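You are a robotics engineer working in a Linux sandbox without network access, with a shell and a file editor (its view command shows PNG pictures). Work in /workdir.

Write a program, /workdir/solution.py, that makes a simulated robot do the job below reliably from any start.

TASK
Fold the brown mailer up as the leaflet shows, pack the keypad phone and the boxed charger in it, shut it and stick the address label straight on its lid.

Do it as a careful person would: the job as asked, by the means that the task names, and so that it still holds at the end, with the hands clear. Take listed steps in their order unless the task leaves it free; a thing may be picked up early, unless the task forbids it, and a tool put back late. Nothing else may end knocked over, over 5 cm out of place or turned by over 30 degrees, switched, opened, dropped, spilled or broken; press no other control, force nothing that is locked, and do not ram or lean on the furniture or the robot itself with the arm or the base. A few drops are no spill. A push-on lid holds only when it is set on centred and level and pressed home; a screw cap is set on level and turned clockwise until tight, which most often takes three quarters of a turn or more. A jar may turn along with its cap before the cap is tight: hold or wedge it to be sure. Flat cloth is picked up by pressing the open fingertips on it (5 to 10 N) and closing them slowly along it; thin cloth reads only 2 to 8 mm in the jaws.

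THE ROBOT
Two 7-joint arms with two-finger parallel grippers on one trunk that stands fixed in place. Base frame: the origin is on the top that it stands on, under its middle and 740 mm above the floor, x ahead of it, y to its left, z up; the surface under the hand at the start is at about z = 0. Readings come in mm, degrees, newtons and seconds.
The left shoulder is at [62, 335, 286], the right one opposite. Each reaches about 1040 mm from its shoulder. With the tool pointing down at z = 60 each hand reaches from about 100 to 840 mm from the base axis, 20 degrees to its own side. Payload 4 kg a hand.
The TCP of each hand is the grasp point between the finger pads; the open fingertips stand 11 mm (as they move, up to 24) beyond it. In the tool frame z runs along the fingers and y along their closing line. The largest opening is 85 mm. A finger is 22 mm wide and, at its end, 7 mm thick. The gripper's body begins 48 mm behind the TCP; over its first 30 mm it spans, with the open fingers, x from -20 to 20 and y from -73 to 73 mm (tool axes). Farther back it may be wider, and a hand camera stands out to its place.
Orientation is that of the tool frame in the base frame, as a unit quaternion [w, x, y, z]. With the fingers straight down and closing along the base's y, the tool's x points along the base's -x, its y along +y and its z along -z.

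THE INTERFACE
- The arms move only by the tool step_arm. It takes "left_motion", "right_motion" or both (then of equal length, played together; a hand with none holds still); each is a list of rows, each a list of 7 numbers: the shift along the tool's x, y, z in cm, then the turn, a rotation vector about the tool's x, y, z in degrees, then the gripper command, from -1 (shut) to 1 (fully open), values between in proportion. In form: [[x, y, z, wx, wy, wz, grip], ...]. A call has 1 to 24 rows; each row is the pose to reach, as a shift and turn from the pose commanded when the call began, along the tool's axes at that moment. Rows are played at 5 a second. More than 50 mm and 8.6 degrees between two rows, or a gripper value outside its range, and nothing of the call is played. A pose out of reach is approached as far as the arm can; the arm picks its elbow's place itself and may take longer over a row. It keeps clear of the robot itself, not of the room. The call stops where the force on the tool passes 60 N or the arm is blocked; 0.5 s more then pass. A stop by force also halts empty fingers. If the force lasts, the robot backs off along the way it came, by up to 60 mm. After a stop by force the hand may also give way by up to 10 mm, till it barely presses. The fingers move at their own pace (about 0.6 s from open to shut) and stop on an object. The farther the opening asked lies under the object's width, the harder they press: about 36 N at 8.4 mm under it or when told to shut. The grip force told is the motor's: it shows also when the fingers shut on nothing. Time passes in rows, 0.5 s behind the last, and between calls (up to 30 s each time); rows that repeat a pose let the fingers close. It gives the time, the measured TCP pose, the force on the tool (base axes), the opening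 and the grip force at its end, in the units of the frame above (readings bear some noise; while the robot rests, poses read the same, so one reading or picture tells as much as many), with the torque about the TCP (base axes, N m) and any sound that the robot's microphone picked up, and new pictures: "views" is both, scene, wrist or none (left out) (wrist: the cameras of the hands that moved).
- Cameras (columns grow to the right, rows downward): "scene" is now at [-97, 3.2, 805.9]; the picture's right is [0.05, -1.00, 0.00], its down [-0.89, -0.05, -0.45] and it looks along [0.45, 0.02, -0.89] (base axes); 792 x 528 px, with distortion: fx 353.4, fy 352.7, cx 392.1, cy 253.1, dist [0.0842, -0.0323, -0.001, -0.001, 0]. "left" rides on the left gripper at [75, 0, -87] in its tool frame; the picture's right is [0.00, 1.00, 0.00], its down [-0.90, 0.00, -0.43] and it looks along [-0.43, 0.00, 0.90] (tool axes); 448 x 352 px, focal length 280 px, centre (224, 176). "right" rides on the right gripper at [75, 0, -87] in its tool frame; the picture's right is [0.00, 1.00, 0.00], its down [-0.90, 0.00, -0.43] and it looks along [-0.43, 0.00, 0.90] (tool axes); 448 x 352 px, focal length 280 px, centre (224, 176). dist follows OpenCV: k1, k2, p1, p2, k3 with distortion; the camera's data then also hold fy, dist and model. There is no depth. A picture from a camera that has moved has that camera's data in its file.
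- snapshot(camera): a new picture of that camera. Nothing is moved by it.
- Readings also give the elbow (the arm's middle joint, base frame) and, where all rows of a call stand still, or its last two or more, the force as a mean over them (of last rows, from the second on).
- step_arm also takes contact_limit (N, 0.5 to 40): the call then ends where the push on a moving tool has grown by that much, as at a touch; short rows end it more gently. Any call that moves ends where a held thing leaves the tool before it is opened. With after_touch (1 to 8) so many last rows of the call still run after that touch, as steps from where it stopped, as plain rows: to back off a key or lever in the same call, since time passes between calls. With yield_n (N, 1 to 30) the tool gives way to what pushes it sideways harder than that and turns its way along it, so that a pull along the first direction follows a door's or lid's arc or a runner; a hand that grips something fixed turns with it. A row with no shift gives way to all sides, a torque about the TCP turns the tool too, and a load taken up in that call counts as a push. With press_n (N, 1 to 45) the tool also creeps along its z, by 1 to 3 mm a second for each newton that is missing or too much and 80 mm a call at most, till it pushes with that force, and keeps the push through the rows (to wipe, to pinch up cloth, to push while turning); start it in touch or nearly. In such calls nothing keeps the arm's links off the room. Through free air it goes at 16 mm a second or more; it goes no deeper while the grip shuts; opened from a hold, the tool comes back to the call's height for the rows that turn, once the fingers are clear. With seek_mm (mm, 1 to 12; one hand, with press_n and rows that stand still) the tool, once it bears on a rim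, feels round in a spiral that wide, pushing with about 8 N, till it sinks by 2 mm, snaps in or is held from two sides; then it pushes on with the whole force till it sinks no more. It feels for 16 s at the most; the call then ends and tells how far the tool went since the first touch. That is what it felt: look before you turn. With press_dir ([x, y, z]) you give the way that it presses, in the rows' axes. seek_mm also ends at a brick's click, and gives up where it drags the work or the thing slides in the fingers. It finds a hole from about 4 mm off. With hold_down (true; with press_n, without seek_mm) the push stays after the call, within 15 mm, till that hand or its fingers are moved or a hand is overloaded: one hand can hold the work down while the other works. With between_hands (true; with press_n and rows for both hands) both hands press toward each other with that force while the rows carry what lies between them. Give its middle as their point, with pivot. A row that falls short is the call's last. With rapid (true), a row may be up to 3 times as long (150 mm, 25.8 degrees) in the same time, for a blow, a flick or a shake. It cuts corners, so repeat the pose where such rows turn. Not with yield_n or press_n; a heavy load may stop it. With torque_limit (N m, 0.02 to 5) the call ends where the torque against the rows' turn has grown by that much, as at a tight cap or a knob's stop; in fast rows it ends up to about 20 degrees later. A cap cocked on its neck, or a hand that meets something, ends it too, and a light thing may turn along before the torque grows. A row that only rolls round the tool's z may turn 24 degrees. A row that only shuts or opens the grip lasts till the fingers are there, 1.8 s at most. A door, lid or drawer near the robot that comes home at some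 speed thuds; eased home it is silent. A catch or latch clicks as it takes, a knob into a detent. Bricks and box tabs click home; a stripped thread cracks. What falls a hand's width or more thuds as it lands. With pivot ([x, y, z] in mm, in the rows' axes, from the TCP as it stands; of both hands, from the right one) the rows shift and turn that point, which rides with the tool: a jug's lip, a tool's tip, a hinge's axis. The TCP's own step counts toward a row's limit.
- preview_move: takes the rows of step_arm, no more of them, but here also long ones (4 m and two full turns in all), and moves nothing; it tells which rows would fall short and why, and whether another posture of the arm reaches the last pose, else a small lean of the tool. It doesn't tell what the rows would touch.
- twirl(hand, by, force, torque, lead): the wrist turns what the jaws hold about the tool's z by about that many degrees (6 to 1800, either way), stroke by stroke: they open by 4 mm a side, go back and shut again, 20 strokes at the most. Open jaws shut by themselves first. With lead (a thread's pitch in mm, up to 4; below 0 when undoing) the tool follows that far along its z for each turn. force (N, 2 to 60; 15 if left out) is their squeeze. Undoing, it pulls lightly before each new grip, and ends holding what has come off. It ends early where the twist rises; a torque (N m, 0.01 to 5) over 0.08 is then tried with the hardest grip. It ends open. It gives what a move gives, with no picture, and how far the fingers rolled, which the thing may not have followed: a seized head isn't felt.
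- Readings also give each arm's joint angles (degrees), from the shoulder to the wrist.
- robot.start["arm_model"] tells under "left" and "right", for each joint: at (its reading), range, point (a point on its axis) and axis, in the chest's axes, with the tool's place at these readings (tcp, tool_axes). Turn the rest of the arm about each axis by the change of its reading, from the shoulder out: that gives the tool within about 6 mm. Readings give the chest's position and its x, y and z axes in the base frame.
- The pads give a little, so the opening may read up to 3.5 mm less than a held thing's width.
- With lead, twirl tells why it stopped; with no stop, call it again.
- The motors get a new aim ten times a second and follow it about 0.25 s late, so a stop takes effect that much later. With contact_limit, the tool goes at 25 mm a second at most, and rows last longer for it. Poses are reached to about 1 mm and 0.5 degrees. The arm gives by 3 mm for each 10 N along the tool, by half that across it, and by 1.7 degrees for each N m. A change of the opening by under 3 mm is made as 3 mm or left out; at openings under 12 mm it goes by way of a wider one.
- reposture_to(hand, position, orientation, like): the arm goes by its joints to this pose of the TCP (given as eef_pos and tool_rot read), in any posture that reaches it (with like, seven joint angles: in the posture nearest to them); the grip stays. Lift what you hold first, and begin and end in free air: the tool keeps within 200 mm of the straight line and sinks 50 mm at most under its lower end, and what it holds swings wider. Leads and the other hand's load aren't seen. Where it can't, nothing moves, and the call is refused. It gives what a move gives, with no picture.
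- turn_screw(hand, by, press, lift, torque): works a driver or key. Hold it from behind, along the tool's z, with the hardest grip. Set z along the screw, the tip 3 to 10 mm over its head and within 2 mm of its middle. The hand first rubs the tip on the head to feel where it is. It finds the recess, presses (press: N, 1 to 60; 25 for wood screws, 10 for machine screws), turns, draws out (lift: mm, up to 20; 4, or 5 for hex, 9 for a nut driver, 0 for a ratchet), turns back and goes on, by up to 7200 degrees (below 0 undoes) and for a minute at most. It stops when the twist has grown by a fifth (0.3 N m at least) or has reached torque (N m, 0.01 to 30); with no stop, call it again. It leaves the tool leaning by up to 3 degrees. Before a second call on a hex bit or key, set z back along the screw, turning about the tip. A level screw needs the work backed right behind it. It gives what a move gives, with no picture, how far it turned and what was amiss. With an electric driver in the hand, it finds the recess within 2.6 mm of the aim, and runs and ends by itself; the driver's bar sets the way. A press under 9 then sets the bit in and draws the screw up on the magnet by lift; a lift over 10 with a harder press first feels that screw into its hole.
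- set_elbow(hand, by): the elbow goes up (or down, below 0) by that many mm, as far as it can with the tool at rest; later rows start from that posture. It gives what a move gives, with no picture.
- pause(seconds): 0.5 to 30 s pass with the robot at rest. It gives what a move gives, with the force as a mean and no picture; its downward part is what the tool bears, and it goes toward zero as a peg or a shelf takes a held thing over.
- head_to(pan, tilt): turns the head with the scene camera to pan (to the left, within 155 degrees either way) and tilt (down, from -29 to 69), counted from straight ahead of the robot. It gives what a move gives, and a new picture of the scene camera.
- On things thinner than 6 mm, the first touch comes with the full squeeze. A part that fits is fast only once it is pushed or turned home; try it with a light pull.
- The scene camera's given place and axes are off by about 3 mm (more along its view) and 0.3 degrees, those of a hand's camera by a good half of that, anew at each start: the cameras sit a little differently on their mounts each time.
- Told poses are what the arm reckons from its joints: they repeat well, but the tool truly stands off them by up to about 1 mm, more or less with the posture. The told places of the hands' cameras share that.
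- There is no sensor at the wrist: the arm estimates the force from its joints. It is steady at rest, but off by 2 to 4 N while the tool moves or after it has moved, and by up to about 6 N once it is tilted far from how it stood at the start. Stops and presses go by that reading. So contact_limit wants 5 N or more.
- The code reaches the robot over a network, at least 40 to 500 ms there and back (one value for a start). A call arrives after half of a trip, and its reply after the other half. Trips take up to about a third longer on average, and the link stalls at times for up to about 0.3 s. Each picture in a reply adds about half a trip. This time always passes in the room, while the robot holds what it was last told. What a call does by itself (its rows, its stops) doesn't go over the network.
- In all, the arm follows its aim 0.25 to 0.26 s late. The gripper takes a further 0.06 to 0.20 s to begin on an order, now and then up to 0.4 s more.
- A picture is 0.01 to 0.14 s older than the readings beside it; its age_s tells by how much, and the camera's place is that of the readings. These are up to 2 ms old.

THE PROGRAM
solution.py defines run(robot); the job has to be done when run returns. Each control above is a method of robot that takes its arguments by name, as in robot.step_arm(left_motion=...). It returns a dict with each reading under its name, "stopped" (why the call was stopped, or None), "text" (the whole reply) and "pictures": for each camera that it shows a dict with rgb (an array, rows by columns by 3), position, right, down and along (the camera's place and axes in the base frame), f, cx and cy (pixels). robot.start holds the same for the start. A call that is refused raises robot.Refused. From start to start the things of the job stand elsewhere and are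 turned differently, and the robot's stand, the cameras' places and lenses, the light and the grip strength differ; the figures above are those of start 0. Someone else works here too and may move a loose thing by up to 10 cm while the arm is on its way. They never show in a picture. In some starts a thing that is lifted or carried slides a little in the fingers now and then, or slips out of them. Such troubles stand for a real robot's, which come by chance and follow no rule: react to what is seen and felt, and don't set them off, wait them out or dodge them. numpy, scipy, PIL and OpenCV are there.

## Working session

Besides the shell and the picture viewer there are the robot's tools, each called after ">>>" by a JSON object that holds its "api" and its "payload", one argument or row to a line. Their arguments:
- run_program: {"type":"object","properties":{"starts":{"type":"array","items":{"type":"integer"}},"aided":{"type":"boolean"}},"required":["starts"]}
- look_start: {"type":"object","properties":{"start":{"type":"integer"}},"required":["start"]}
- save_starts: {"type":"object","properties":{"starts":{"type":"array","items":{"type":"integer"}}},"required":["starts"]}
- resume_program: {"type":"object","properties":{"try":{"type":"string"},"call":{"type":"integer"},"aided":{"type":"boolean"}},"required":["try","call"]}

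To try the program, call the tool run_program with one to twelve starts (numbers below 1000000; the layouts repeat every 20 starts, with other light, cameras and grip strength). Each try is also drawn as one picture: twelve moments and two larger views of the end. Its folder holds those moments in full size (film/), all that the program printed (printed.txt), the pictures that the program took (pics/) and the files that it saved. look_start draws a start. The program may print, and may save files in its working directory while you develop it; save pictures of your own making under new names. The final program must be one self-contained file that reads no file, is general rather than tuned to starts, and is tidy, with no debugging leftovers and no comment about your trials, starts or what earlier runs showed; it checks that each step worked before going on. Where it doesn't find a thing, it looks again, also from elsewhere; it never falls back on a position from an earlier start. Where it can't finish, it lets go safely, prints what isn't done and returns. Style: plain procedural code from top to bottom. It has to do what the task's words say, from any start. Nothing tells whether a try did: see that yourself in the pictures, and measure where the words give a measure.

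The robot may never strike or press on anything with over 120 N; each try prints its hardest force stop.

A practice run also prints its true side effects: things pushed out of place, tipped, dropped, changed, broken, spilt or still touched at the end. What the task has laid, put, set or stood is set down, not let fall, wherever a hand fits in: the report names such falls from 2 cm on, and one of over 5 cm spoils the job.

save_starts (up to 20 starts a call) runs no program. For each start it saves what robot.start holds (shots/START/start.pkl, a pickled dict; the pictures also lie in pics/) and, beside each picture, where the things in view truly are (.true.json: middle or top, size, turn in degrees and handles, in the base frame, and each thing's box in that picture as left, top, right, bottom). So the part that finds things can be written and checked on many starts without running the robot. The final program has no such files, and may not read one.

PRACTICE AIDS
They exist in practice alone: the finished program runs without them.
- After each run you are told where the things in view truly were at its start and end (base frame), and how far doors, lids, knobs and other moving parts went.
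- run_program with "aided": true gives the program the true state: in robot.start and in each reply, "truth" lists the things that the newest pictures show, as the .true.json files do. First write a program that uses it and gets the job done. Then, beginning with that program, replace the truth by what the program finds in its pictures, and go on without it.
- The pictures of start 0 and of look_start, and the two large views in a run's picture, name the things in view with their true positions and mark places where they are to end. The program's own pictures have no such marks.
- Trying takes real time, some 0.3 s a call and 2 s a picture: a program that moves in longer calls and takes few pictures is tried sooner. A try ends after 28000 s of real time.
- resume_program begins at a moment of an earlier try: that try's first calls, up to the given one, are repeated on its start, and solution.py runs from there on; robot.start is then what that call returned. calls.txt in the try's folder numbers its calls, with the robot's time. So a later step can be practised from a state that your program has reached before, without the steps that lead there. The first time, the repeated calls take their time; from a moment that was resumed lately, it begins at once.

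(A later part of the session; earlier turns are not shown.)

```bash
cd /workdir; cat dev/p0_head.py dev/p1_geom.py dev/p2_move.py
```

```text
from itertools import product

import cv2
import numpy as np
from scipy.spatial.transform import Rotation

UP = np.array([0.0, 0.0, 1.0])
HANDS = {"left": 1, "right": -1}
OTHER = {"left": "right", "right": "left"}

state = {}


class Trouble(Exception):
    """A step did not go as it should."""


# ------------------------------------------------------------------ geometry

def vec(*values):
    return np.array(values, float)


def unit(v):
    return np.asarray(v, float) / np.linalg.norm(v)


def cos_sin(degrees):
    return np.cos(np.radians(degrees)), np.sin(np.radians(degrees))


def wrap(degrees, period=360):
    return (degrees + period / 2) % period - period / 2


def turn(axis, degrees):
    cross = np.cross(np.eye(3), unit(axis))
    c, s = cos_sin(degrees)
    return np.eye(3) + np.multiply.outer(s, cross) + np.multiply.outer(1 - c, cross @ cross)


def yawed(degrees):
    return turn(UP, degrees)


def angle_between(a, b):
    return np.degrees(Rotation.from_matrix(a.T @ b).magnitude())


def placed(spot, points):
    """Points given in the frame of a spot (x, y, yaw), in the base frame."""
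    return np.asarray(points, float) @ yawed(spot[2]).T + [spot[0], spot[1], 0]


def tool(camera, lean_u=0, lean_v=0):
    """Fingers down, the camera toward an azimuth, the hand's body leaned toward +u and +v."""
    lean = Rotation.from_rotvec(np.radians([-lean_v, lean_u, 0])).as_matrix()
    return lean @ yawed(camera) @ np.diag([1.0, -1.0, -1.0])


def reach(width):
    """How far the fingertips stand beyond the TCP."""
    return np.sqrt(57.5 ** 2 - (width / 2 - 5.7) ** 2) - 33.3


def tips(point, R, width=0, y=0):
    """The pose that puts the fingertips' plane, at y along the closing line, on a point."""
    return np.asarray(point, float) - R @ vec(0, y, reach(width)), R, width


def on(spot, pose):
    return placed(spot, pose[0]), yawed(spot[2]) @ pose[1], pose[2]


def shifted(pose, by):
    return pose[0] + by, pose[1], pose[2]


def raised(pose, z):
    return shifted(pose, UP * max(0, z - pose[0][2]))


def opened(pose, width):
    return pose[0], pose[1], width


# ------------------------------------------------------- arms and obstacles

SHOULDER = vec(60, 330, 286)
UPPER_ARM, FOREARM, HAND = 421, 314, 310
HAND_BALLS = np.array([[0, 0, 10, 12], [0, 0, -10, 16], [0, 16, -32, 20], [0, -16, -32, 20], [0, 42, -66, 26],
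                       [0, -42, -66, 26], [0, 0, -100, 42], [0, 0, -150, 45], [0, 0, -200, 47], [0, 0, -255, 47],
                       [0, 0, -310, 55], [75, 0, -95, 28], [45, 0, -185, 38]], float)


def posture(hand, p, R):
    """Joint angles, elbow and wrist with the elbow straight up; p and R may be stacks of poses."""
    mirror = vec(1, HANDS[hand], 1)
    p, R = p * mirror, R * np.outer(mirror, mirror)
    span = p - R[..., 2] * HAND - SHOULDER
    length = np.clip(np.linalg.norm(span, axis=-1), 120, UPPER_ARM + FOREARM - 1)
    heading = np.degrees(np.arctan2(span[..., 1], span[..., 0]))
    bend = np.degrees(np.arccos((length ** 2 - UPPER_ARM ** 2 - FOREARM ** 2) / (2 * UPPER_ARM * FOREARM)))
    pitch = np.degrees(np.arctan2(np.hypot(span[..., 0], span[..., 1]), span[..., 2])
                       - np.arccos((UPPER_ARM ** 2 + length ** 2 - FOREARM ** 2) / (2 * UPPER_ARM * length)))
    W = np.swapaxes(yawed(heading) @ turn([0, 1, 0], pitch + bend), -1, -2) @ R @ yawed(180)
    wrist = np.degrees([np.arctan2(W[..., 1, 2], W[..., 0, 2]), np.arccos(np.clip(W[..., 2, 2], -1, 1)),
                        np.arctan2(W[..., 2, 1], -W[..., 2, 0])])
    elbow = SHOULDER + (yawed(heading) @ turn([0, 1, 0], pitch))[..., 2] * UPPER_ARM
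    return np.stack([-heading, pitch, 0 * pitch, bend, *wrist], -1), elbow * mirror, (SHOULDER + span) * mirror


def pose_of(hand, q):
    """The poses for stacked joint angles with the elbow straight up."""
    mirror = vec(1, HANDS[hand], 1)
    upper = yawed(-q[..., 0]) @ turn([0, 1, 0], q[..., 1])
    fore = upper @ turn([0, 1, 0], q[..., 3])
    R = fore @ yawed(q[..., 4]) @ turn([0, 1, 0], q[..., 5]) @ yawed(q[..., 6] + 180)
    p = SHOULDER + upper[..., 2] * UPPER_ARM + fore[..., 2] * FOREARM + R[..., 2] * HAND
    return p * mirror, R * np.outer(mirror, mirror)


def arc_between(hand, a, b):
    """The poses that a hand passes when it goes from one pose to another by its joints."""
    return pose_of(hand, np.linspace(posture(hand, *a[:2])[0], posture(hand, *b[:2])[0], 12))


def body(hand, pose):
    """Balls (centres, radii) that cover an arm, and its margin to the joints' ends in about mm."""
    p, R = pose[:2]
    q, elbow, wrist = posture(hand, p, R)
    shoulder = SHOULDER * [1, HANDS[hand], 1]
    links = [shoulder + (elbow - shoulder) * t for t in (0.4, 0.6, 0.8, 1)]
    links += [elbow + (wrist - elbow) * t for t in (0.2, 0.4, 0.6, 0.8)]
    balls = p[..., None, :] + HAND_BALLS[:, :3] @ np.swapaxes(R, -1, -2)
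    margin = np.min([6 * (144 - q[..., 3]), 2 * (q[..., 3] - 20), 3 * (q[..., 5] - 5), 3 * (114 - q[..., 5]),
                     2 * (150 - abs(q[..., 4])), 1.5 * (165 - abs(q[..., 6]))], axis=0)
    return np.concatenate([balls, np.stack(links, -2)], -2), np.r_[HAND_BALLS[:, 3], [52] * 8], margin


def solid(spot, planes):
    """A convex obstacle from planes (nx, ny, nz, offset) given in the frame of a spot."""
    planes = np.array(planes, float)
    normals = planes[:, :3] @ yawed(spot[2]).T
    return normals, planes[:, 3] + normals @ vec(spot[0], spot[1], 0)


def block(spot, size):
    a, b = size[0] / 2, size[1] / 2
    return solid(spot, [[1, 0, 0, a], [-1, 0, 0, a], [0, 1, 0, b], [0, -1, 0, b], [0, 0, 1, size[2]]])


def distance(points, solids):
    gaps = [(points @ normals.T - offsets).max(-1) for normals, offsets in solids]
    return np.min(gaps, axis=0) if gaps else np.full(points.shape[:-1], 1e3)


def furniture():
    """What must not be touched: the walls, the leaflet, the label's feeder and the robot's own stand."""
    mat = state["mat"]
    feeder = (*placed(state["label"], [0, 25, 0])[:2], state["label"][2])
    return [solid(mat, [[-1, 0, 0, -315]]), solid(mat, [[0, -1, 0, -610]]),
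            solid(mat, [[-0.94, 0, 0.34, -85], [0, -1, 0, -120], [0, 0, 1, 270]]),
            block(feeder, (122, 144, 78)), block((-10, 0, 0), (110, 90, 900)),
            block((60, 330, 0), (96, 96, 200)), block((60, -330, 0), (96, 96, 200))]


def clearance(poses, solids, only=None):
    """The least room that arms in these poses have: to the solids, to each other and in their joints."""
    arms = [body(hand, pose) for hand, pose in poses.items()]
    gaps = [np.minimum(margin, (distance(centres, solids) - radii).min(-1))
            for hand, (centres, radii, margin) in zip(poses, arms) if only in (None, hand)]
    if len(arms) == 2:
        (a, ra, _), (b, rb, _) = arms
        gaps.append((np.linalg.norm(a[..., :, None, :] - b[..., None, :, :], axis=-1) - ra[:, None] - rb).min((-1, -2)))
    return np.min(np.broadcast_arrays(*gaps), axis=0)


# -------------------------------------------------------------------- motion

def call(control, **arguments):
    reply = getattr(state["robot"], control)(**arguments)
    if "left_eef_pos" in reply:
        state["reading"] = reply
    return reply


def measured(hand):
    w, x, y, z = state["reading"][hand + "_tool_rot"]
    return vec(*state["reading"][hand + "_eef_pos"]), Rotation.from_quat([x, y, z, w]).as_matrix()


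def force(hand):
    return vec(*state["reading"][hand + "_force"])


def width(hand):
    return state["reading"][hand + "_width"]


def aim(hand):
    """The pose and opening that the hand was last told."""
    return state["aim"][hand]


def blend(a, b, t):
    spin = Rotation.from_matrix(a[1].T @ b[1]).as_rotvec()
    return a[0] + (b[0] - a[0]) * t, a[1] @ Rotation.from_rotvec(spin * t).as_matrix(), a[2] + (b[2] - a[2]) * t


def row(start, pose):
    shift = start[1].T @ (pose[0] - start[0]) / 10
    spin = np.degrees(Rotation.from_matrix(start[1].T @ pose[1]).as_rotvec())
    return [*map(float, shift), *map(float, spin), float(np.clip(pose[2] / 42.5 - 1, -1, 1))]


def move(ways, mm=45, degrees=8, may_stop=False, **options):
    """Take each hand through its list of poses, in step with the other."""
    paths = {hand: [aim(hand)] for hand in ways}
    for k in range(max(map(len, ways.values()))):
        legs = {hand: (paths[hand][-1], way[min(k, len(way) - 1)]) for hand, way in ways.items()}
        count = max(max(np.linalg.norm(b[0] - a[0]) / mm, angle_between(a[1], b[1]) / degrees) for a, b in legs.values())
        count = max(1, int(np.ceil(count - 1e-6)))
        for hand, (a, b) in legs.items():
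            paths[hand] += [blend(a, b, (i + 1) / count) for i in range(count)]
    for first in range(1, max(map(len, paths.values())), 24):
        parts = {hand: path[first:first + 24] for hand, path in paths.items()}
        reply = call("step_arm", **{hand + "_motion": [row(aim(hand), pose) for pose in part]
                                    for hand, part in parts.items()}, **options)
        short = reply["stopped"] or "out of reach" in reply["text"]
        for hand, part in parts.items():
            state["aim"][hand] = (*measured(hand), part[-1][2]) if short else part[-1]
        if short and may_stop and reply["stopped"]:
            return True
        if short:
            raise Trouble(reply["stopped"] or "a pose was out of reach")
    return False


def fly(ways):
    move(ways, mm=75, degrees=12, rapid=True)


def swing(hand, pose):
    """Go by the joints to a pose, with the elbow up."""
    x, y, z, w = map(float, Rotation.from_matrix(pose[1]).as_quat())
    reply = call("reposture_to", hand=hand, position=[float(v) for v in pose[0]], orientation=[w, x, y, z],
                 like=[float(v) for v in posture(hand, *pose[:2])[0]])
    state["aim"][hand] = (*(measured(hand) if reply["stopped"] else pose[:2]), aim(hand)[2])
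    if reply["stopped"]:
        raise Trouble(reply["stopped"])


def elbow_astray(hand):
    return np.linalg.norm(posture(hand, *aim(hand)[:2])[1] - state["reading"][hand + "_elbow"]) > 70


def rest_pose(hand, R=None):
    return vec(370, 225 * HANDS[hand], 255), tool(0) if R is None else R, 0


def roll(a, b):
    """How far the tool turns about its own axis between two orientations."""
    return abs(np.degrees(Rotation.from_matrix(a.T @ b).as_rotvec()[2]))


def travel(goals, z=200):
    """Lift, cross at a safe height and come down on the goals. Large rolls are made at the hand's own side."""
    for hand, goal in goals.items():
        if roll(aim(hand)[1], goal[1]) > 35:
            camera = np.degrees(np.arctan2(goal[1][1, 0], goal[1][0, 0]))
            fly({hand: [raised(aim(hand), z), raised((rest_pose(hand)[0], *aim(hand)[1:]), z)]})
            swing(hand, rest_pose(hand, tool(camera)))
    fly({hand: [raised(aim(hand), z), raised(goal, z)] for hand, goal in goals.items()})
    for hand in goals:
        if elbow_astray(hand):
            swing(hand, aim(hand))
    fly({hand: [goal] for hand, goal in goals.items()})


def stacked(poses, axis):
    return [np.expand_dims(np.array(part), axis) for part in zip(*poses)]


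def aside(hand, busy):
    """A waiting pose for a hand, near where it is and clear of the poses that the other goes through."""
    R = tool(np.degrees(np.arctan2(aim(hand)[1][1, 0], aim(hand)[1][0, 0])))
    places = [(vec(x, y * HANDS[hand], z), R, 0)
              for x, y, z in product(range(130, 460, 60), range(225, 660, 60), (255, 330))]
    room = clearance({hand: stacked(places, 0), OTHER[hand]: stacked(busy, 1)}, furniture(), only=hand).min(0)
    return places[np.argmax(np.minimum(room, 60) - [np.linalg.norm(p - aim(hand)[0]) / 20 for p, _, _ in places])]


def pause(seconds):
    call("pause", seconds=seconds)


def cross(hand, goal):
    """Go by the joints from one high pose to another, by way of a third where that leaves more room."""
    def room(a, b):
        arc = arc_between(hand, a, b)
        return min(clearance({hand: arc, OTHER[hand]: aim(OTHER[hand])}, furniture(), only=hand)[1:-1].min(),
                   arc[0][:, 2].min() - 130, 30)

    middle = blend(aim(hand), goal, 0.5)
    ways = [[goal]] + [[via, goal] for via in [raised(middle, z) for z in (280, 360)]
                       + [rest_pose(hand, tool(camera)) for camera in (0, 90, -90)]]
    way = max(ways, key=lambda way: min(map(room, [aim(hand)] + way, way)) - 8 * len(way))
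    print('cross', len(way), [round(r) for r in map(room, [aim(hand)] + way, way)])
    for pose in way:
        swing(hand, pose)
```

```bash
cd /workdir; cat dev/p4_fold.py
```

```text
# ------------------------------------------------------------------- folding

FRONT, BACK = -90, 90
WALL_REST = 80
ENDS = {"front wall": (-54, -1, 63), "flap": (221.4, 1, 57.6)}
SIDE_WALL = [(168, -56), (200, -52), (231, -49), (231, 0), (231, 49), (200, 52), (168, 56), (144, 58)]
FLAT = SIDE_WALL + [(144, 98), (141, 163), (141, 196), (87, 215), (45, 224), (0, 224)]
RIMS = {"front wall": FLAT + [(0, -58), (70, -58), (144, -58), (80, 270), (45, 279), (0, 279)],
        "flap": FLAT + [(0, -117), (60, -117), (120, -113), (144, -98)],
        "blank": FLAT + [(0, -117), (60, -117), (120, -113), (144, -98), (80, 270), (45, 279), (0, 279)]}
RIMS = {name: np.array([(side * u, v, 0) for side in (1, -1) for u, v in half], float) for name, half in RIMS.items()}
RIMS["lid up"] = np.array([(side * u, v, z) for side in (1, -1) for u, v, z in
                           [(u, v, 0) for u, v in SIDE_WALL + [(0, -58), (70, -58), (144, -58)]]
                           + [(0, 120, 45), (70, 120, 45), (141, 100, 32), (141, 170, 80), (80, 195, 98), (0, 195, 98)]], float)


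def box(pose):
    """A pose in the mailer's frame, in the base frame."""
    return on(state["box"], pose)


def corner_drop(R):
    """How far the lowest corner of the shut fingertips lies under their middle."""
    return half_extent(UP, R)


def half_extent(direction, R):
    return 11 * abs(direction @ R[:, 0]) + 6 * abs(direction @ R[:, 1])


def hold_pose(u, v, R, gap=0):
    return tips([u, v, 3 + gap + corner_drop(R)], R)


def hold(hand, u, v, R, newtons=35):
    """Press the card down on the table with the shut fingertips."""
    touch = box(hold_pose(u, v, R))
    give = touch[1] @ np.diag([0.25, 0.25, 0.43]) @ touch[1].T @ -UP
    move({hand: [touch, shifted(touch, give * newtons)]}, mm=12)
    missing = newtons - force(hand)[2]
    if abs(missing) > 8:
        move({hand: [shifted(aim(hand), give * np.clip(missing, -15, 25))]}, mm=6)
    rep(hand, 'hold')
    if force(hand)[2] < newtons / 2:
        raise Trouble("the holding hand found no support")


def let_go(hand):
    move({hand: [shifted(aim(hand), UP * 26)]}, mm=13)


def pusher(hinge, out, angle, length, overlap, R, opening=0, y=0):
    """The pose in which a fingertip bears on the outside of a panel that stands at this angle."""
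    c, s = cos_sin(angle)
    along, normal, finger = out * c + UP * s, out * s - UP * c, -R[:, 2]
    edge = hinge + along * length + normal * 1.5
    if finger @ normal < 0:
        across = unit(out - finger * (out @ finger))
        point = edge - finger * overlap + across * half_extent(across, R)
    else:
        point = edge - along * overlap + normal * half_extent(normal, R)
    point[2] = max(point[2], 1.5 + corner_drop(R))
    return tips(point, R, opening, y)


def on_edge(hinge, out, angle, radius, R):
    """The pose in which the fingertips' inner corner is on an arc round a crease."""
    c, s = cos_sin(angle)
    return tips(hinge * [1, 1, 0] + out * (half_extent(out, R) + radius * c) + UP * (radius * s - 2 + corner_drop(R)), R)


def peel(hand, hinge, out, length, R, arc):
    """Lift a flat panel by the friction on its edge, along an arc of (angle, squeeze), till a crease takes a set."""
    def at(angle, squeeze):
        return box(on_edge(hinge, out, angle, length - squeeze, R))

    move({hand: [shifted(at(0, -9), UP * 4), at(0, -9)]}, mm=25)
    move({hand: [at(0, -1), at(*arc[0]), at(*arc[0])]}, mm=12)
    rep(hand, 'preload')
    move({hand: [at(*step) for step in arc[1:]]}, mm=7)
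    rep(hand, 'peeled'); snap(hand)
    move({hand: [at(arc[-1][0], -20)]}, mm=15)
    snap(hand, 'free')


def scoop(hand, hinge, out, length, R, last, overlap=12, dwell=6):
    """Get under a panel that is off the table, push it over to an angle and let the crease set."""
    clear = hinge + out * (length + 24)
    high = raised(tips(clear, R), (yawed(-state["box"][2]) @ aim(hand)[0])[2])
    angles = [a for a in range(10, last - 5, 15)] + [last]
    way = [high, tips(clear + UP * (2 + corner_drop(R)), R)] + [pusher(hinge, out, a, length, overlap, R) for a in angles]
    move({hand: [box(pose) for pose in way]})
    rep(hand, 'over'); snap(hand)
    pause(dwell)
    move({hand: [box(pusher(hinge, out, a, length, overlap, R)) for a in np.linspace(last, last / 2, 5)[1:]]})
    snap(hand, 'free')


def plan_end(name):
    """Choose hands, places and leans for raising an end panel wherever the blank lies."""
    v, way, length = ENDS[name]
    out, solids, options = vec(0, way, 0), furniture() + loose_solids(), []
    for u in (-62, -28, 28, 62):
        hinge = vec(u, v, 1.5)
        holds = [(u, v - 78 * way, tool(camera, 32 * cos_sin(toward)[0], -32 * way * cos_sin(toward)[1]))
                 for toward in (20, 55, 90, 125, 160) for camera in range(0, 360, 30)]
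        holding = stacked([box(hold_pose(*h)) for h in holds], 0)
        for worker, camera, lean in product(HANDS, (FRONT, BACK, 0, 180), (0, 20)):
            upright, leaning = tool(camera), tool(camera, 0, lean * way)
            work = [on_edge(hinge, out, 0, length + 12, upright), on_edge(hinge, out, 50, length - 10, upright)]
            work += [pusher(hinge, out, angle, length, 12, leaning) for angle in (0, 141)]
            room = clearance({worker: stacked(map(box, work), 1), OTHER[worker]: holding}, solids).min(0)
            rolls = abs(wrap(camera + state["box"][2])) + np.degrees(np.arccos(holding[1][0, :, 0, 0]))
            score = np.minimum(room, 25) - rolls / 20
            options.append((score.max(), name, worker, hinge, upright, leaning, holds[score.argmax()], room[score.argmax()]))
    best = max(options, key=lambda option: option[0])
    print('plan', *best[1:4], 'cam', best[4][:2, 0], 'lean', round(-best[5][1, 2], 1), 'hold cam', best[6][2][:2, 0], 'up', -best[6][2][:2, 2], 'room', round(best[7]), 'score', round(best[0]))
    return best[:7]


def raise_end(plan):
    _, name, worker, hinge, upright, leaning, holding = plan
    holder, out, length = OTHER[worker], vec(0, ENDS[name][1], 0), ENDS[name][2]
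    travel({holder: box(hold_pose(*holding, gap=15)),
            worker: box(shifted(on_edge(hinge, out, 0, length + 15, upright), UP * 25))})
    snap(worker); snap(holder); truebox()
    hold(holder, *holding)
    peel(worker, hinge, out, length, upright, [(angle, 9) for angle in range(0, 51, 5)])
    scoop(worker, hinge, out, length, leaning, 141)
    let_go(holder)


def end_grip(name, opening, z=28):
    v, way, _ = ENDS[name]
    return tips([0, v + way * min(5, opening), z], tool(0), opening)


def pinch(hand, approach, shut):
    """Come down astride a wall and shut the fingers on it."""
    move({hand: [approach, opened(shut, approach[2])]}, mm=30)
    move({hand: [shut]})
    rep(hand, 'pinch')
    if not 1 < width(hand) < 16:
        raise Trouble("the fingers did not close on the card")


def raise_lid():
    """Lift the lid by its tuck flap till the back wall's crease sets, then push it up from below."""
    def lifted(angle):
        c, s = cos_sin(angle)
        R = tool(0, 0, -angle / 2.5)
        return box(tips(hinge + vec(0, c, s) * 167.4 - R[:, 2] * 26.5, R))

    hinge, out, holding = vec(0, 54, 1.5), vec(0, 1, 0), (0, 0, tool(0, 0, -10))
    travel({"right": box(hold_pose(*holding, gap=15)), "left": box(end_grip("flap", 40, 80))})
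    hold("right", *holding, 25)
    pinch("left", box(end_grip("flap", 40)), lifted(0))
    move({"left": [lifted(angle) for angle in (10, 20, 30, 40)]})
    snap('left', 'lifted')
    move({"left": [lifted(angle) for angle in (40, 40, 40, 30, 18)]})
    move({"left": [opened(lifted(18), 36), shifted(opened(lifted(18), 36), UP * 50)]})
    snap('left', 'free')
    move({"left": [box(tips([0, 262, 115], tool(0, 0, 25)))]})
    scoop("left", hinge, out, 169, tool(0, 0, 25), 70, overlap=14, dwell=3)
    let_go("right")


def spots_grid(yaw):
    xs, ys = np.meshgrid(np.arange(170, 560, 15.0), np.arange(-330, 331, 15.0))
    return np.c_[xs.ravel(), ys.ravel(), 0 * xs.ravel()], yawed(yaw)


def room_at(origins, turning, outline, stances, solids):
    """The least room for the card and for the hands' stances, at each of many origins."""
    gaps = [distance(origins[:, None] + outline @ turning.T, solids).min(1)]
    for stance in stances:
        gaps.append(clearance({hand: (origins + turning @ pose[0], turning @ pose[1]) for hand, pose in stance.items()}, solids))
    return np.min(gaps, axis=0)


def choose_spot(yaw, swerves, outline, stances):
    """The spot near a yaw at which the card and the hands' stances have the most room."""
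    options = []
    for swerve in swerves:
        origins, turning = spots_grid(yaw + swerve)
        room = room_at(origins, turning, outline, stances, furniture())
        loose = room_at(origins, turning, outline, stances, loose_solids())
        score = np.minimum(room, 35) + 0.15 * np.clip(loose, -20, 25) - abs(swerve) / 6 - np.hypot(origins[:, 0] - 400, origins[:, 1]) / 40
        options.append((score.max(), (*origins[score.argmax(), :2], yaw + swerve), room[score.argmax()], loose[score.argmax()]))
    best = max(options, key=lambda option: option[0])
    print('spot', np.array(best[1]), 'room', round(best[2]), 'loose', round(best[3]))
    return best[1]


def plan_slide(start, goal, outline, handle):
    """The hand and the row of spots through which the mailer slides best from one spot to another."""
    options = []
    for hand, low in (("left", -215), ("right", -125)):
        first = (start[2] - low) % 360 + low
        steps = int(abs(goal[2] - first) // 15) + 2
        yaws = np.r_[[first] * 2, np.linspace(first, goal[2], steps), [goal[2]] * 2]
        origins = spots_grid(0)[0]
        hops = ((origins[:, None] - origins) ** 2).sum(-1) / 40
        cost, links = ((origins[:, :2] - start[:2]) ** 2).sum(1) / 40, []
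        for yaw in yaws:
            stances = [{hand: end_grip(handle, 0)}]
            hard, soft = (room_at(origins, yawed(yaw), outline, stances, s) for s in (furniture(), loose_solids()))
            cost = cost + np.maximum(0, 25 - hard) ** 2 * 4 + np.clip(20 - soft, 0, 30) ** 2 / 4
            links.append((cost + hops).argmin(1))
            reached, cost = cost, (cost + hops).min(1)
        reached = reached + ((origins[:, :2] - goal[:2]) ** 2).sum(1) / 40
        index = [reached.argmin()]
        for link in links[-2::-1]:
            index.insert(0, link[index[0]])
        options.append((reached.min(), hand, [(*origins[i, :2], yaw) for i, yaw in zip(index, yaws)] + [goal]))
    best = min(options, key=lambda option: option[0])
    print('slide', best[1], 'cost', round(best[0]), 'hard', round(min(distance(placed(s, outline), furniture()).min() for s in best[2])),
          'soft', round(min(distance(placed(s, outline), loose_solids()).min() for s in best[2])))
    return best[1:]


def slide(goal, outline, handle):
    """Take the mailer by its front wall and slide it to a spot."""
    hand, spots = plan_slide(state["box"], goal, outline, handle)
    busy = [on(spot, end_grip(handle, 0)) for spot in [state["box"]] + spots]
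    travel({OTHER[hand]: aside(OTHER[hand], busy + [aim(hand), rest_pose(hand)])}, z=120)
    travel({hand: box(end_grip(handle, 40, 80))})
    pinch(hand, box(end_grip(handle, 40)), box(end_grip(handle, 0)))
    for i in range(0, len(spots), 4):
        move({hand: [on(spot, end_grip(handle, 0, 29)) for spot in spots[i:i + 4]]}, mm=30, degrees=4)
    state["box"] = goal
    move({hand: [opened(aim(hand), 36)]})
    move({hand: [box(end_grip(handle, 36, 100))]})
    snap(hand)


def lid_stances():
    out, flap, wall = vec(0, 1, 0), vec(0, 221.4, 1.5), vec(0, 54, 1.5)
    return [{"left": on_edge(flap, out, 0, 75, tool(0))}, {"right": on_edge(-wall, -out, 0, 80, tool(0))},
            {"left": on_edge(wall, out, 0, 195, tool(0, 0, 25))}, {"right": hold_pose(0, 5, tool(0, 0, -8))}]


def side_stances():
    return [{hand: tips([255 * s, 0, 0], tool(FRONT)), OTHER[hand]: hold_pose(-45 * s, -15, tool(FRONT, -25 * s, -10))}
            for hand, s in HANDS.items()] + [
            {hand: tips([130 * s, v, 30], tool(FRONT, 10 * s, lean))} for hand, s in HANDS.items() for v, lean in ((-75, 0), (70, -30))] + [
            {hand: tips([130 * s, 70, 125], tool(FRONT, 45 * s, -20))} for hand, s in HANDS.items()]


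def hand_at(side):
    return "left" if side > 0 else "right"


def fold_back_wall():
    """Push lid and back wall over from behind, so that they spring back to upright."""
    side = 1 if state["box"][1] > 0 else -1
    holder, worker = hand_at(side), hand_at(-side)
    holding, R = (185 * side, 15, tool(FRONT, 25 * side)), tool(FRONT, -12 * side)
    hinge, out = vec(-25 * side, 54, 1.5), vec(0, 1, 0)
    travel({holder: box(hold_pose(*holding, gap=15)), worker: box(pusher(hinge, out, 25, 185, 22, R))}, z=240)
    snap(worker); truebox()
    hold(holder, *holding, 30)
    way = [pusher(hinge, out, a, 168, 22, R) for a in (35, 50, 65, 80, 95, 110, 125, 135)]
    way += [pusher(hinge, out, 134, 168, 116, R)]
    move({worker: [box(pose) for pose in way + [shifted(way[-1], vec(0, -3, -12))]]}, mm=25)
    rep(worker, 'over'); snap(worker); snap(holder)
    pause(10)
    way = [pusher(hinge, out, 134, 168, 116, R)] + [pusher(hinge, out, a, 168, 22, R) for a in (130, 110, 95, 82, 70)]
    move({worker: [box(pose) for pose in way + [tips([hinge[0], 130, 215], R)]]}, mm=35)
    snap(worker, 'free')
    let_go(holder)


def swung(pose, point, axis, degrees):
    """A pose turned about an axis through a point."""
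    T = turn(axis, degrees)
    return point + T @ (pose[0] - point), T @ pose[1], pose[2]


def front_grip(side, opening=0, z=28):
    """The grip on the front wall that leaves room for work on one side."""
    return tips([-32 * side, -54 - min(5, opening), z], tool(90 + 90 * side, -20 * side), opening)


def ear_pusher(side, end, angle, R):
    """The pose in which the fingertips bear on an ear (end: -1 front, 1 back) folded in by an angle."""
    c, s = cos_sin(WALL_REST if end > 0 else 90)
    upward, inward, outward = vec(0, end * c, s), vec(0, -end * s, c), vec(side, 0, 0)
    c, s = cos_sin(angle)
    along, normal = outward * c + inward * s, outward * s - inward * c
    return tips(vec(94.8 * side, 54 * end, 1.5) + upward * (11 + corner_drop(R)) + along * 34
                + normal * (1.5 + half_extent(normal, R)), R)


def fold_ear(side, end):
    hand = hand_at(side)
    R = tool(FRONT, 48 * side, -8) if end > 0 else tool(FRONT, 12 * side, 0)
    start = shifted(ear_pusher(side, end, 0, R), vec(0, 14 * end, 0))
    outside = shifted(start, vec(45 * side, 0, 5))
    beside = shifted(outside, vec(0, -75 * end, 15))
    fly({hand: [box(beside)]})
    way = [outside, start] + [ear_pusher(side, end, a, R) for a in range(0, 161, 20)]
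    move({hand: [box(pose) for pose in way]}, mm=25)
    rep(hand, 'ear'); snap(hand)
    pause(4)
    move({hand: [box(ear_pusher(side, end, a, R)) for a in (135, 110, 85)] + [box(beside)]}, mm=25)
    snap(hand, 'free')


def roller(side, rise, bend, lean, opening=0):
    """The pose in which the inner finger bears on an inner wall, bent by an angle against the risen outer wall."""
    out, R = vec(side, 0, 0), tool(FRONT, lean * side, -8)
    hinge = vec(98.2 * side, -4, 1.5) + (out * cos_sin(rise)[0] + UP * cos_sin(rise)[1]) * 63.1
    return pusher(hinge, out, rise + bend, 67, 18, R, opening, y=opening / 2 * np.sign(R[:, 1] @ -out))


def astride(side, inner, outer, z):
    """The pose with the pads at these distances from the mailer's middle, either side of a side wall."""
    return tips([(inner + outer) / 2 * side, -4, z], tool(FRONT, 0, -8), outer - inner)


def raise_side(side):
    """Lift the mailer a little, put a finger under a side wall and push that up till its creases set."""
    hand, holder, hinge = hand_at(side), hand_at(-side), vec(-32 * side, -54, 1.5)
    under = tips([223 * side, -4, 7], tool(FRONT, 35 * side))
    relaxed = swung(front_grip(side), hinge, [1, 0, 0], 16)
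    lifted = shifted(swung(relaxed, hinge, [0, 1, 0], -3 * side), UP * 24)
    fly({hand: [box(shifted(under, vec(35 * side, 0, 25))), box(shifted(under, vec(35 * side, 0, 0)))]})
    move({holder: [box(pose) for pose in (front_grip(side), relaxed, lifted)]}, mm=10, degrees=5)
    rep(holder, 'lifted'); snap(hand)
    move({hand: [box(under)]}, mm=15)
    move({holder: [box(pose) for pose in (relaxed, front_grip(side), front_grip(side, z=20))]}, mm=10, degrees=5)
    rep(holder, 'down'); snap(hand)
    move({hand: [box(roller(side, *step)) for step in ((4, 20, 35), (14, 26, 35), (28, 32, 35), (42, 38, 30), (58, 42, 22))]}, mm=20)
    rep(hand, 'rise58'); snap(hand)
    pause(2)
    move({hand: [box(pose) for pose in (roller(side, 40, 30, 22), tips([250 * side, 0, 100], tool(FRONT, 22 * side)))]}, mm=30)
    snap(hand, 'free')


def nudge_back_wall(side):
    """Push the lid's wing from behind, so that the back wall stands as upright as its crease lets it."""
    hand, R = hand_at(side), tool(FRONT, 20 * side)
    fly({hand: [box(tips([u * side, v, 128], R)) for u, v in ((215, 60), (200, 140), (112, 140))]})
    move({hand: [box(tips([112 * side, v, 128], R)) for v in (56, 56, 110)]}, mm=18)
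    fly({hand: [box(tips([u * side, v, 128], R)) for u, v in ((200, 125), (215, 60))]})
    snap(hand, 'nudged')


def roll_side(side):
    """Raise an outer wall over the ears and roll its inner wall down against it."""
    hand, gap = hand_at(side), 62
    fly({hand: [box(tips([250 * side, 0, z], tool(FRONT, 25 * side))) for z in (110, 35)]})
    steps = (20, 15, 25), (32, 25, 25), (46, 35, 25), (60, 40, 20), (72, 42, 14, 20), (84, 44, 7, 40), (93, 48, 0, gap)
    move({hand: [box(roller(side, *step)) for step in steps]}, mm=25)
    move({hand: [box(roller(side, 93, bend, 0, gap)) for bend in (66, 82)]}, mm=10)
    for steps in (((53, 113, 59), (54, 104, 49), (60, 102, 38), (69, 101, 29), (77, 100, 24)), ((82, 101, 28),) * 2, ((94.7, 94.7, 31),)):
        move({hand: [box(astride(side, *step)) for step in steps]}, mm=6, may_stop=True)
        rep(hand, 'shut'); snap(hand)
    move({hand: [box(astride(side, 82, 108, 29))]})
    move({hand: [box(astride(side, 82, 108, 78)), box(astride(side, 95, 95, 78))]}, may_stop=True)


def seat_tabs(side):
    """Press on a rolled wall's top, so that its tabs click into their slots."""
    hand = hand_at(side)
    move({hand: [box(astride(side, 95, 95, z)) for z in (78, 70)]})
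    move({hand: [box(astride(side, 95, 95, 52))]}, mm=5)
    rep(hand, 'seated')
    move({hand: [box(astride(side, 95, 95, 85))]}, mm=16)
    snap(hand)


def wing_pusher(side, u, ahead, opening):
    """The pose in which the front finger's pad is so far ahead of the upright lid, at the height of its wings."""
    c, s = cos_sin(WALL_REST + 3)
    R = turn([1, 0, 0], WALL_REST + 3 - 90) @ tool(90 - 90 * side, 55 * side)
    return tips(vec(u * side, 54, 1.5) + vec(0, c, s) * 112 + vec(0, -s, c) * (ahead - opening / 2), R, opening)


def fold_wing(side):
    """Sweep a lid wing forward and in, and squeeze it against the lid till its crease sets."""
    hand = hand_at(side)
    travel({hand: box(wing_pusher(side, 175, -25, 0))}, z=150)
    steps = (124, -25, 0), (124, 0, 0), (122, 22, 25), (114, 38, 55), (100, 42, 72), (82, 40, 72), (68, 34, 64), (56, 24, 44)
    move({hand: [box(wing_pusher(side, *step)) for step in steps]}, mm=12)
    rep(hand, 'swept'); snap(hand)
    move({hand: [box(wing_pusher(side, 55, 11.5, 13))]}, mm=3, may_stop=True)
    rep(hand, 'squeezed'); snap(hand)
    pause(4)
    move({hand: [box(wing_pusher(side, *step)) for step in ((58, 26, 46), (80, 34, 56), (175, 34, 56))]}, mm=25, may_stop=True)
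    snap(hand, 'free')


def bend_lid_back(side):
    """Push the lid back by the edge of its flap, out of the way of the packing."""
    hand, R = hand_at(side), tool(90 - 90 * side, 15 * side)
    fly({hand: [box(tips([u * side, -5, z], R)) for u, z in ((170, 200), (40, 200), (40, 160))]})
    move({hand: [box(tips([40 * side, v, 166], R)) for v in (20, 105)]}, mm=15)
    rep(hand, 'lid back'); snap(hand)
    pause(4)
    move({hand: [box(tips([40 * side, 30, z], R)) for z in (166, 220)]}, mm=25)
    snap(hand, 'free')


def release_front(side):
    holder = hand_at(-side)
    move({holder: [box(front_grip(side))]})
    move({holder: [opened(aim(holder), 30)]})
    move({holder: [shifted(aim(holder), -aim(holder)[1][:, 2] * 70)]}, may_stop=True)


def fold_side(side):
    hand, holder = hand_at(side), hand_at(-side)
    travel({holder: box(front_grip(side, 40, 85)), hand: box(tips([180 * side, 0, 60], tool(FRONT)))}, z=230)
    pinch(holder, box(front_grip(side, 40)), box(front_grip(side)))
    move({holder: [box(front_grip(side, z=19))]}, mm=5)
    rep(holder, 'hold'); snap(hand); truebox()
    fold_ear(side, -1)
    fold_ear(side, 1)
    print('CALL', state['n'])
    raise_side(side); truebox()
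    if side < 0:
        nudge_back_wall(side)
    print('CALL', state['n'])
    roll_side(side); truebox()
    seat_tabs(side)
    print('CALL', state['n'])
    fold_wing(side)
    if side > 0:
        bend_lid_back(side)
    release_front(side)
```

```bash
cd /workdir; cat dev/p5_pack.py dev/p6_label.py dev/dbg.py dev/e25.py dev/e6.py; cat dev/mk.sh dev/pr.sh dev/prn.sh
```

```text
# ------------------------------------------------------- packing and shutting

def grip_on(name, flip, opening):
    """A grip in a thing's own frame: the phone across its width near one end, the charger across its length."""
    pose = tips([-30, 0, 8], tool(0), opening) if name == "phone" else tips([0, 0, 10], tool(90), opening)
    return on((0, 0, flip), pose)


def pick(name):
    span = {"phone": 47, "charger": 74}[name]
    others = furniture() + [block(state[n], SIZES[n]) for n in SIZES if n != name and n in state]
    flip = max((0, 180), key=lambda f: min(20, clearance({"left": on(state[name], grip_on(name, f, span))}, others))
               + 10 * on(state[name], grip_on(name, f, span))[1][:2, 0].sum())
    wide = on(state[name], grip_on(name, flip, min(85, span + 30)))
    travel({"left": raised(wide, 70)}, z=230)
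    move({"left": [wide]}, mm=25)
    move({"left": [opened(on(state[name], grip_on(name, flip, span)), span - 7)]})
    rep("left", 'gripped')
    move({"left": [raised(aim("left"), 130)]}, mm=30)
    del state[name]


def pack_phone():
    pick("phone")
    down = swung(shifted(grip_on("phone", 0, 47), vec(0, 1, 3.5)), vec(56, 0, 3), [0, 1, 0], 8)
    over = raised(opened(down, aim("left")[2]), 130)
    swing("left", (aim("left")[0], box(over)[1], 0))
    funnel = [shifted(over, vec(0, v, z)) for v, z in ((-38, -10), (-22, -32), (0, -48))]
    move({"left": [box(pose) for pose in [shifted(over, vec(170, -38, 0))] + funnel]})
    snap('left', 'over')
    move({"left": [box(opened(down, over[2]))]}, mm=8, contact_limit=8, may_stop=True)
    rep("left", 'down'); snap('left')
    move({"left": [opened(aim("left"), 52)]})
    rep("left", 'open')
    move({"left": [box(opened(pose, 52)) for pose in funnel[::-1]]}, mm=20)
    snap('left', 'up'); print(TR['keypad phone'])
    swing("left", box(tips([0, -37, 110], tool(FRONT))))
    move({"left": [box(tips([0, -37, z], tool(FRONT, 0, 11))) for z in (75, 9)]}, mm=15)
    rep("left", 'behind')
    move({"left": [box(tips([0, -3.5, 9], tool(FRONT)))]}, mm=6)
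    rep("left", 'pushed')
    move({"left": [box(tips([0, -15, z], tool(FRONT))) for z in (12, 110)]}, mm=25)
    snap('left', 'up'); print(TR['keypad phone']); truebox()
    move({"left": [box(tips([170, -35, 110], tool(FRONT)))]})


def pack_charger():
    pick("charger")
    down = shifted(grip_on("charger", 180, 74), vec(0, -20.5, 3.5))
    over = raised(opened(down, aim("left")[2]), 130)
    swing("left", (aim("left")[0], box(over)[1], 0))
    move({"left": [box(shifted(over, vec(170, -15, 0))), box(over)]})
    snap('left', 'over')
    move({"left": [box(raised(opened(down, over[2]), 60))]}, mm=20)
    move({"left": [box(opened(down, over[2]))]}, mm=8, contact_limit=8, may_stop=True)
    rep("left", 'down'); snap('left')
    move({"left": [opened(aim("left"), 82)]})
    move({"left": [raised(aim("left"), 130)]}, mm=20)
    snap('left', 'up'); print(TR['boxed charger'], TR['keypad phone']); truebox()


def closer(lid, flap, lean, behind=35, opening=None):
    """The pose with one fingertip on the lid, so far behind its front edge, and the other on the tuck flap.

    lid is the lid's angle from upright and flap the tuck flap's angle against it."""
    (c, s), (cf, sf), R = cos_sin(lid), cos_sin(lid + flap), tool(180, 0, -lean)
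    corner = vec(-15, 54, 64.6) + vec(0, -s, c) * 104.4
    on_lid = corner - vec(0, -s, c) * behind + vec(0, c, s) * 1.5
    forward = R[:, 1] * -np.sign(R[1, 1])
    if opening is None:
        opening = ((corner - on_lid) @ vec(0, cf, sf) + 1.5) / (forward @ vec(0, cf, sf))
    return tips(on_lid + forward * opening / 2, R, opening)


def shut():
    R = tool(FRONT, 35)
    rim = tips([99.7, -5, 66], R)
    start = shifted(closer(-28, 82, -22, 22, 85), vec(0, 12, 0))
    travel({"left": box(shifted(rim, vec(12, 0, 20))), "right": box(shifted(start, vec(0, 20, 70)))}, z=250)
    move({"left": [box(rim), box(shifted(rim, vec(-3, 0, -12)))]}, mm=6)
    rep("left", 'holding'); snap("right")
    way = [start] + [closer(lid, 82, lean, behind, 85) for lid, lean, behind in ((-15, -22, 25), (0, -22, 30), (15, -24, 37), (30, -27, 44), (43, -32, 50))]
    move({"right": [box(pose) for pose in way + [closer(43, 82, -32, 50, 65)]]}, mm=15)
    rep("right", 'lid43'); snap("right"); snap("left")
    for flap, lean in ((82, -17), (100, -12), (117, -8)):
        move({"right": [box(closer(43, flap, lean, 50))]}, mm=10, degrees=4, may_stop=True)
        rep("right", 'flap'); snap("left")
    for lid, lean in ((56, 5), (68, 16), (77, 24)):
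        move({"right": [box(closer(lid, 117, lean, 50))]}, mm=5, may_stop=True)
        rep("right", 'enter'); snap("left")
    for lid, lean, behind, opening in ((79, 12, 50, 60), (81, 0, 48, 64), (86, -10, 40, 55), (92, -10, 25, 40)):
        move({"right": [box(closer(lid, 90, lean, behind, opening))]}, mm=6, may_stop=True)
        rep("right", 'tucked'); snap("left")
    move({"right": [shifted(aim("right"), -UP * 8)]}, mm=3, may_stop=True)
    rep("right", 'pressed'); snap("right"); snap("left")
    pause(3)
    move({"right": [raised(aim("right"), 190)]}, mm=20, may_stop=True)
    snap("right", 'free')
    move({"left": [box(shifted(rim, vec(30, 0, 40)))]}, mm=20)
    pause(3); snap("right", 'free'); snap("left"); snap('scene')


# ----------------------------------------------------------------- the label

FEEDER_TOP, LID_TOP = 75, 65


def corner_grip(style, lean, height, rise=0, back=0, deeper=0, opening=0):
    """A pose, in the label's frame, for the pinch on a corner of its free edge.

    The corner is bent up so that the hand leans by lean; the rest of the label rises by rise from its far edge.
    The under finger stands back from the corner by back, and deeper along it."""
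    corner, camera, skew = style
    R = turn([1, 0, 0], lean) @ turn([0, 1, 0], skew * corner) @ tool(camera)
    (c, s), (cr, sr), slant = cos_sin(lean), cos_sin(rise), cos_sin(skew)[1]
    bend = vec(corner * (40 - 10 * slant), 46 - 61.3 * cr, height + 61.3 * sr)
    return tips(bend + vec(0, -s, c) * (8 + 11 * slant - deeper) + vec(0, c, s) * (opening / 2 - back), R, opening)


def scoop_corner(style, lean):
    """The way down in front of the label's free edge and up under its corner."""
    deeper = max(0, 20 - 30.7 * cos_sin(lean)[1])
    steps = (40, -35, 56), (40, deeper, 56), (26, deeper, 44), (16, deeper / 4, 28), (6, 0, 13), (0, 0, 0)
    return [on(state["label"], corner_grip(style, lean, FEEDER_TOP, 0, *step)) for step in steps]


def label_picks():
    """The hands, styles and leans in which the label can be taken from its feeder, with the room that each leaves."""
    solids, picks = furniture(), []
    del solids[3]
    for hand, *style in product(HANDS, (-1, 1), (0, 180), (0, 15, 30, 45, 60, 75)):
        def room(lean):
            way = scoop_corner(style, lean)
            return min(clearance({hand: stacked(way + [raised(way[0], 200)], 0)}, solids).min(), 40) - abs(lean - 35) / 5

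        lean = max((25, 35, 45, 55), key=room)
        picks.append((room(lean) - style[2] / 10, hand, style, lean))
    return sorted(picks, reverse=True)[:8]


def label_lays(origins, yaw, picks):
    """Every way of taking and laying the label, with its score for a mailer at each of many origins."""
    lays = []
    for (score, hand, style, lean), flip, laying in product(picks, (0, 180), (20, 32, 45)):
        pose = on((0, 0, flip), corner_grip(style, laying, LID_TOP))
        room = room_at(origins, yawed(yaw), vec([0, 0, 0]), [{hand: pose}, {hand: raised(pose, 200)}], furniture())
        lays.append((np.minimum(score, room) + (score + np.minimum(room, 40) + laying / 2) / 10, hand, style, lean, flip, laying))
    return lays


def peel_label(hand, style, lean):
    way = scoop_corner(style, lean)
    travel({OTHER[hand]: aside(OTHER[hand], way + [raised(way[0], 200), aim(hand), rest_pose(hand)])}, z=200)
    fly({hand: [opened(raised(aim(hand), 200), way[0][2])]})
    cross(hand, raised(way[0], 200))
    move({hand: way[:1]})
    move({hand: way[1:-1]}, mm=6)
    move({hand: way[-1:]}, may_stop=True); lab('shut'); brief(hand, 'shut')
    slack, far_edge = force(hand), placed(state["label"], [-55 * style[0], 0, FEEDER_TOP])
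    axis = yawed(state["label"][2]) @ vec(0, -style[0], 0)
    for angle in (1.5, 3, 4.5, 6, 9):
        move({hand: [swung(way[-1], far_edge, axis, angle)]}, mm=3, may_stop=True); print('  peel', angle, force(hand) - slack, width(hand))
    lab('peeled')
    move({hand: [shifted(way[-1], UP * 45), raised(way[-1], 200)]}, mm=25, may_stop=True)


import time
np.set_printoptions(precision=1,suppress=True,linewidth=200)
LOG=open('log.txt','w'); T0=time.time(); TR={}
def print(*a):
    LOG.write(' '.join(' '.join(str(x) for x in a).split())+'\n'); LOG.flush()
_call=call
def call(control,**k):
    r=_call(control,**k); state['n']=state.get('n',0)+1; note(r)
    extra=[l for l in r.get('text','').split('\n') if l and not l.startswith(('time','left_','right_','chest','head','left joints','right joints','stops so far','hardest'))]
    if extra and control!='snapshot': print(f"#{state['n']} {control}",extra)
    if control=='reposture_to': print(f"#{state['n']} swing",k['hand'],'t',r['time'])
    return r
def note(r):
    for e in r.get('truth') or []: TR[e['name'].replace('brown mailer ','')]=e
def angles(r):
    t=r.get('truth') or []
    ab=lambda n:''.join(w[0] for w in n.split()[2:]).upper() if len(n.split())>3 else n.split()[2]
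    s=' '.join(f"{ab(e['name'])}={e['now']:.0f}" for e in sorted(t,key=lambda e:e['name']) if 'now' in e and abs(e['now'])>1.4)
    for e in t:
        if e['name']=='brown mailer': s+=f" | {e['centre']} {e['yaw']} t{e['tilt']}"
    return s
def snap(cam,tag=''):
    r=call('snapshot',camera=cam); print(f"#{state['n']} snap",cam,tag,angles(r)); return r
def rep(h,tag=''):
    p,R=measured(h); p=p+R[:,2]*reach(width(h)); b=state['box']; B=yawed(b[2]); r=state['reading']
    print(f"#{state['n']} {tag} {h} tip",B.T@(p-[b[0],b[1],0]),'F',B.T@force(h),'w',width(h),'q',np.array(r[h+'_joint angles']).round().astype(int),'t',r['time'])
def tspot(n): e=TR[n]; return (*e['centre'][:2],e['yaw'])
def truebox():
    state['box']=tspot('brown mailer')
def loose_solids():
    return [block(state[n],SIZES[n]) for n in SIZES if n in state]
SIZES={'phone':(112,47,16),'charger':(74,44,24)}
def begin(robot,n=0):
    state.update(robot=robot,reading=robot.start,aim={},n=n); note(robot.start)
    for h in HANDS: w=width(h); state['aim'][h]=(*measured(h),0. if w<4 else min(w,85.))
    for k,n in (('box','brown mailer'),('phone','keypad phone'),('charger','boxed charger'),('label','address label')):
        if n in TR: state[k]=tspot(n)
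def lab(tag,cam='scene'):
    call('snapshot',camera=cam); e=TR['address label']; b=state['box']; B=yawed(b[2]); print('   label',tag,B.T@(vec(*e['centre'])-[b[0],b[1],0]),wrap(e['yaw']-b[2]),e['tilt'],e['foot_top_z'])
def brief(h,tag):
    p,R=measured(h); p=p+R[:,2]*reach(width(h)); b=state['box']; B=yawed(b[2])
    print(tag,B.T@(p-[b[0],b[1],0]),'F',B.T@(force(h)-state.get('F0',0)),'w',width(h))
MATS=[(324,0,-45),(436,84,0),(420,36,0),(384,-28,0),(428,28,0),(428,224,0),(432,-168,0),(400,68,-45),(440,24,0),(432,-68,0),(432,24,0),(432,-68,0),(440,-76,0),(428,-72,0),(428,-76,0),(440,24,0),(436,24,0),(432,-172,0),(428,-76,0),(440,124,0)]
LABS=[(132,-198,-117),(433,-237,-90),(438,-312,-63),(252,-378,-67),(351,-319,-78),(240,-131,-54),(191,-515,-89),(158,-158,-157),(288,-317,-65),(436,-305,-102),(202,-310,-57),(432,-353,-67),(435,-404,-99),(395,-414,-92),(422,-349,-77),(249,-249,-86),(179,-230,-118),(352,-510,-68),(240,-404,-70),(203,-204,-124)]
def run(robot):
    begin(robot)
    for h in HANDS: swing(h,rest_pose(h))
    snap('scene'); snap('right')
    L=state['label']=tspot('address label'); k=np.argmin([np.hypot(L[0]-l[0],L[1]-l[1]) for l in LABS]); state['mat']=MATS[k]
    picks=label_picks(); opts=[]
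    for yaw in (70,90,110,125):
        origins=spots_grid(0)[0]; origins=origins[np.hypot(origins[:,0]-400,origins[:,1])<130]
        for sc,*rest in label_lays(origins,yaw,picks):
            sc=sc-abs(yaw-90)/6; opts.append((sc.max(),(*origins[sc.argmax(),:2],yaw),*rest))
    best=max(opts,key=lambda o:o[0]); print('plan',k,np.round(best[0]),np.array(best[1]),best[2:])
    _,spot,h,style,lean,flip,laying=best; state['box']=L
    peel_label(h,style,lean); lab('hang')
    T=state['box']=(*spot[:2],spot[2]+flip)
    P=lambda rise,**k: on(T,corner_grip(style,laying,3.5,rise,**k))
    travel({OTHER[h]:aside(OTHER[h],[P(0),raised(P(0),200),aim(h)])},z=200)
    cross(h,raised(P(90-laying),200)); move({h:[shifted(P(90-laying),UP*12)]},may_stop=True); lab('over'); print('CALL',state['n'])
    for a in (90-laying,30,10,0):
        move({h:[P(x) for x in np.linspace(state.get('a',a),a,3)]},mm=6,may_stop=True); state['a']=a; lab(str(a))
    brief(h,'laid'); snap(h); print('CALL',state['n'])
    move({h:[opened(aim(h),14)]},may_stop=True); lab('open')
    for k in range(2):
        move({h:[shifted(aim(h),yawed(T[2])@vec(0,-20,10))]},mm=5,may_stop=True); lab('away')
    snap(h)
MATS=[(324,0,-45),(436,84,0),(420,36,0),(384,-28,0),(428,28,0),(428,224,0),(432,-168,0),(400,68,-45),(440,24,0),(432,-68,0),(432,24,0),(432,-68,0),(440,-76,0),(428,-72,0),(428,-76,0),(440,24,0),(436,24,0),(432,-172,0),(428,-76,0),(440,124,0)]
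def run(robot):
    begin(robot); state['mat']=MATS[{400:16,214:0,315:19,434:8,347:6}[state['box'][0]]]
    for h in HANDS: swing(h,rest_pose(h)); rep(h)
    move({h:[rest_pose(h)] for h in HANDS}); snap('scene'); snap('left'); snap('right'); state['charger']=tspot('boxed charger'); state['phone']=tspot('keypad phone'); truebox()
    plan=max(map(plan_end,ENDS),key=lambda p:p[0]); first=plan[1]
    raise_end(plan); truebox(); print('CALL',state['n'])
    slide(choose_spot(0,range(-45,31,15),RIMS['blank'],lid_stances()),RIMS[first],first); truebox(); print('CALL',state['n'])
    raise_end(plan_end([n for n in ENDS if n!=first][0])); truebox(); print('CALL',state['n'])
    raise_lid(); truebox(); print('CALL',state['n'])
    slide(choose_spot(90,range(-30,21,10),RIMS['lid up'],side_stances()),RIMS['lid up'],'front wall'); snap('scene'); print('CALL',state['n'])
#!/bin/bash
cd /workdir; cat dev/p[0-8]_*.py dev/dbg.py "$@" > solution.py; date
#!/bin/bash
d=$(ls -d /workdir/runs/* | tail -1); echo $d; cat $(find $d -name log.txt) | cut -c1-200 | sed -E 's/(L|R)(FE|BE|OW)=(89|90) //g; s/(L|R)(IW|WT)=(8[0-9]|9[0-9]) //g; s/FW=90 //'; date
#!/bin/bash
for d in $(ls -d /workdir/runs/* | tail -$1); do echo "== $d"; cat $d/log.txt | grep -v ' swing ' | cut -c1-200 | sed -E 's/(L|R)(FE|BE|OW)=(89|90) //g; s/(L|R)(IW|WT)=(8[0-9]|9[0-9]) //g; s/FW=90 //' | tail -${2:-1000}; done; date
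```

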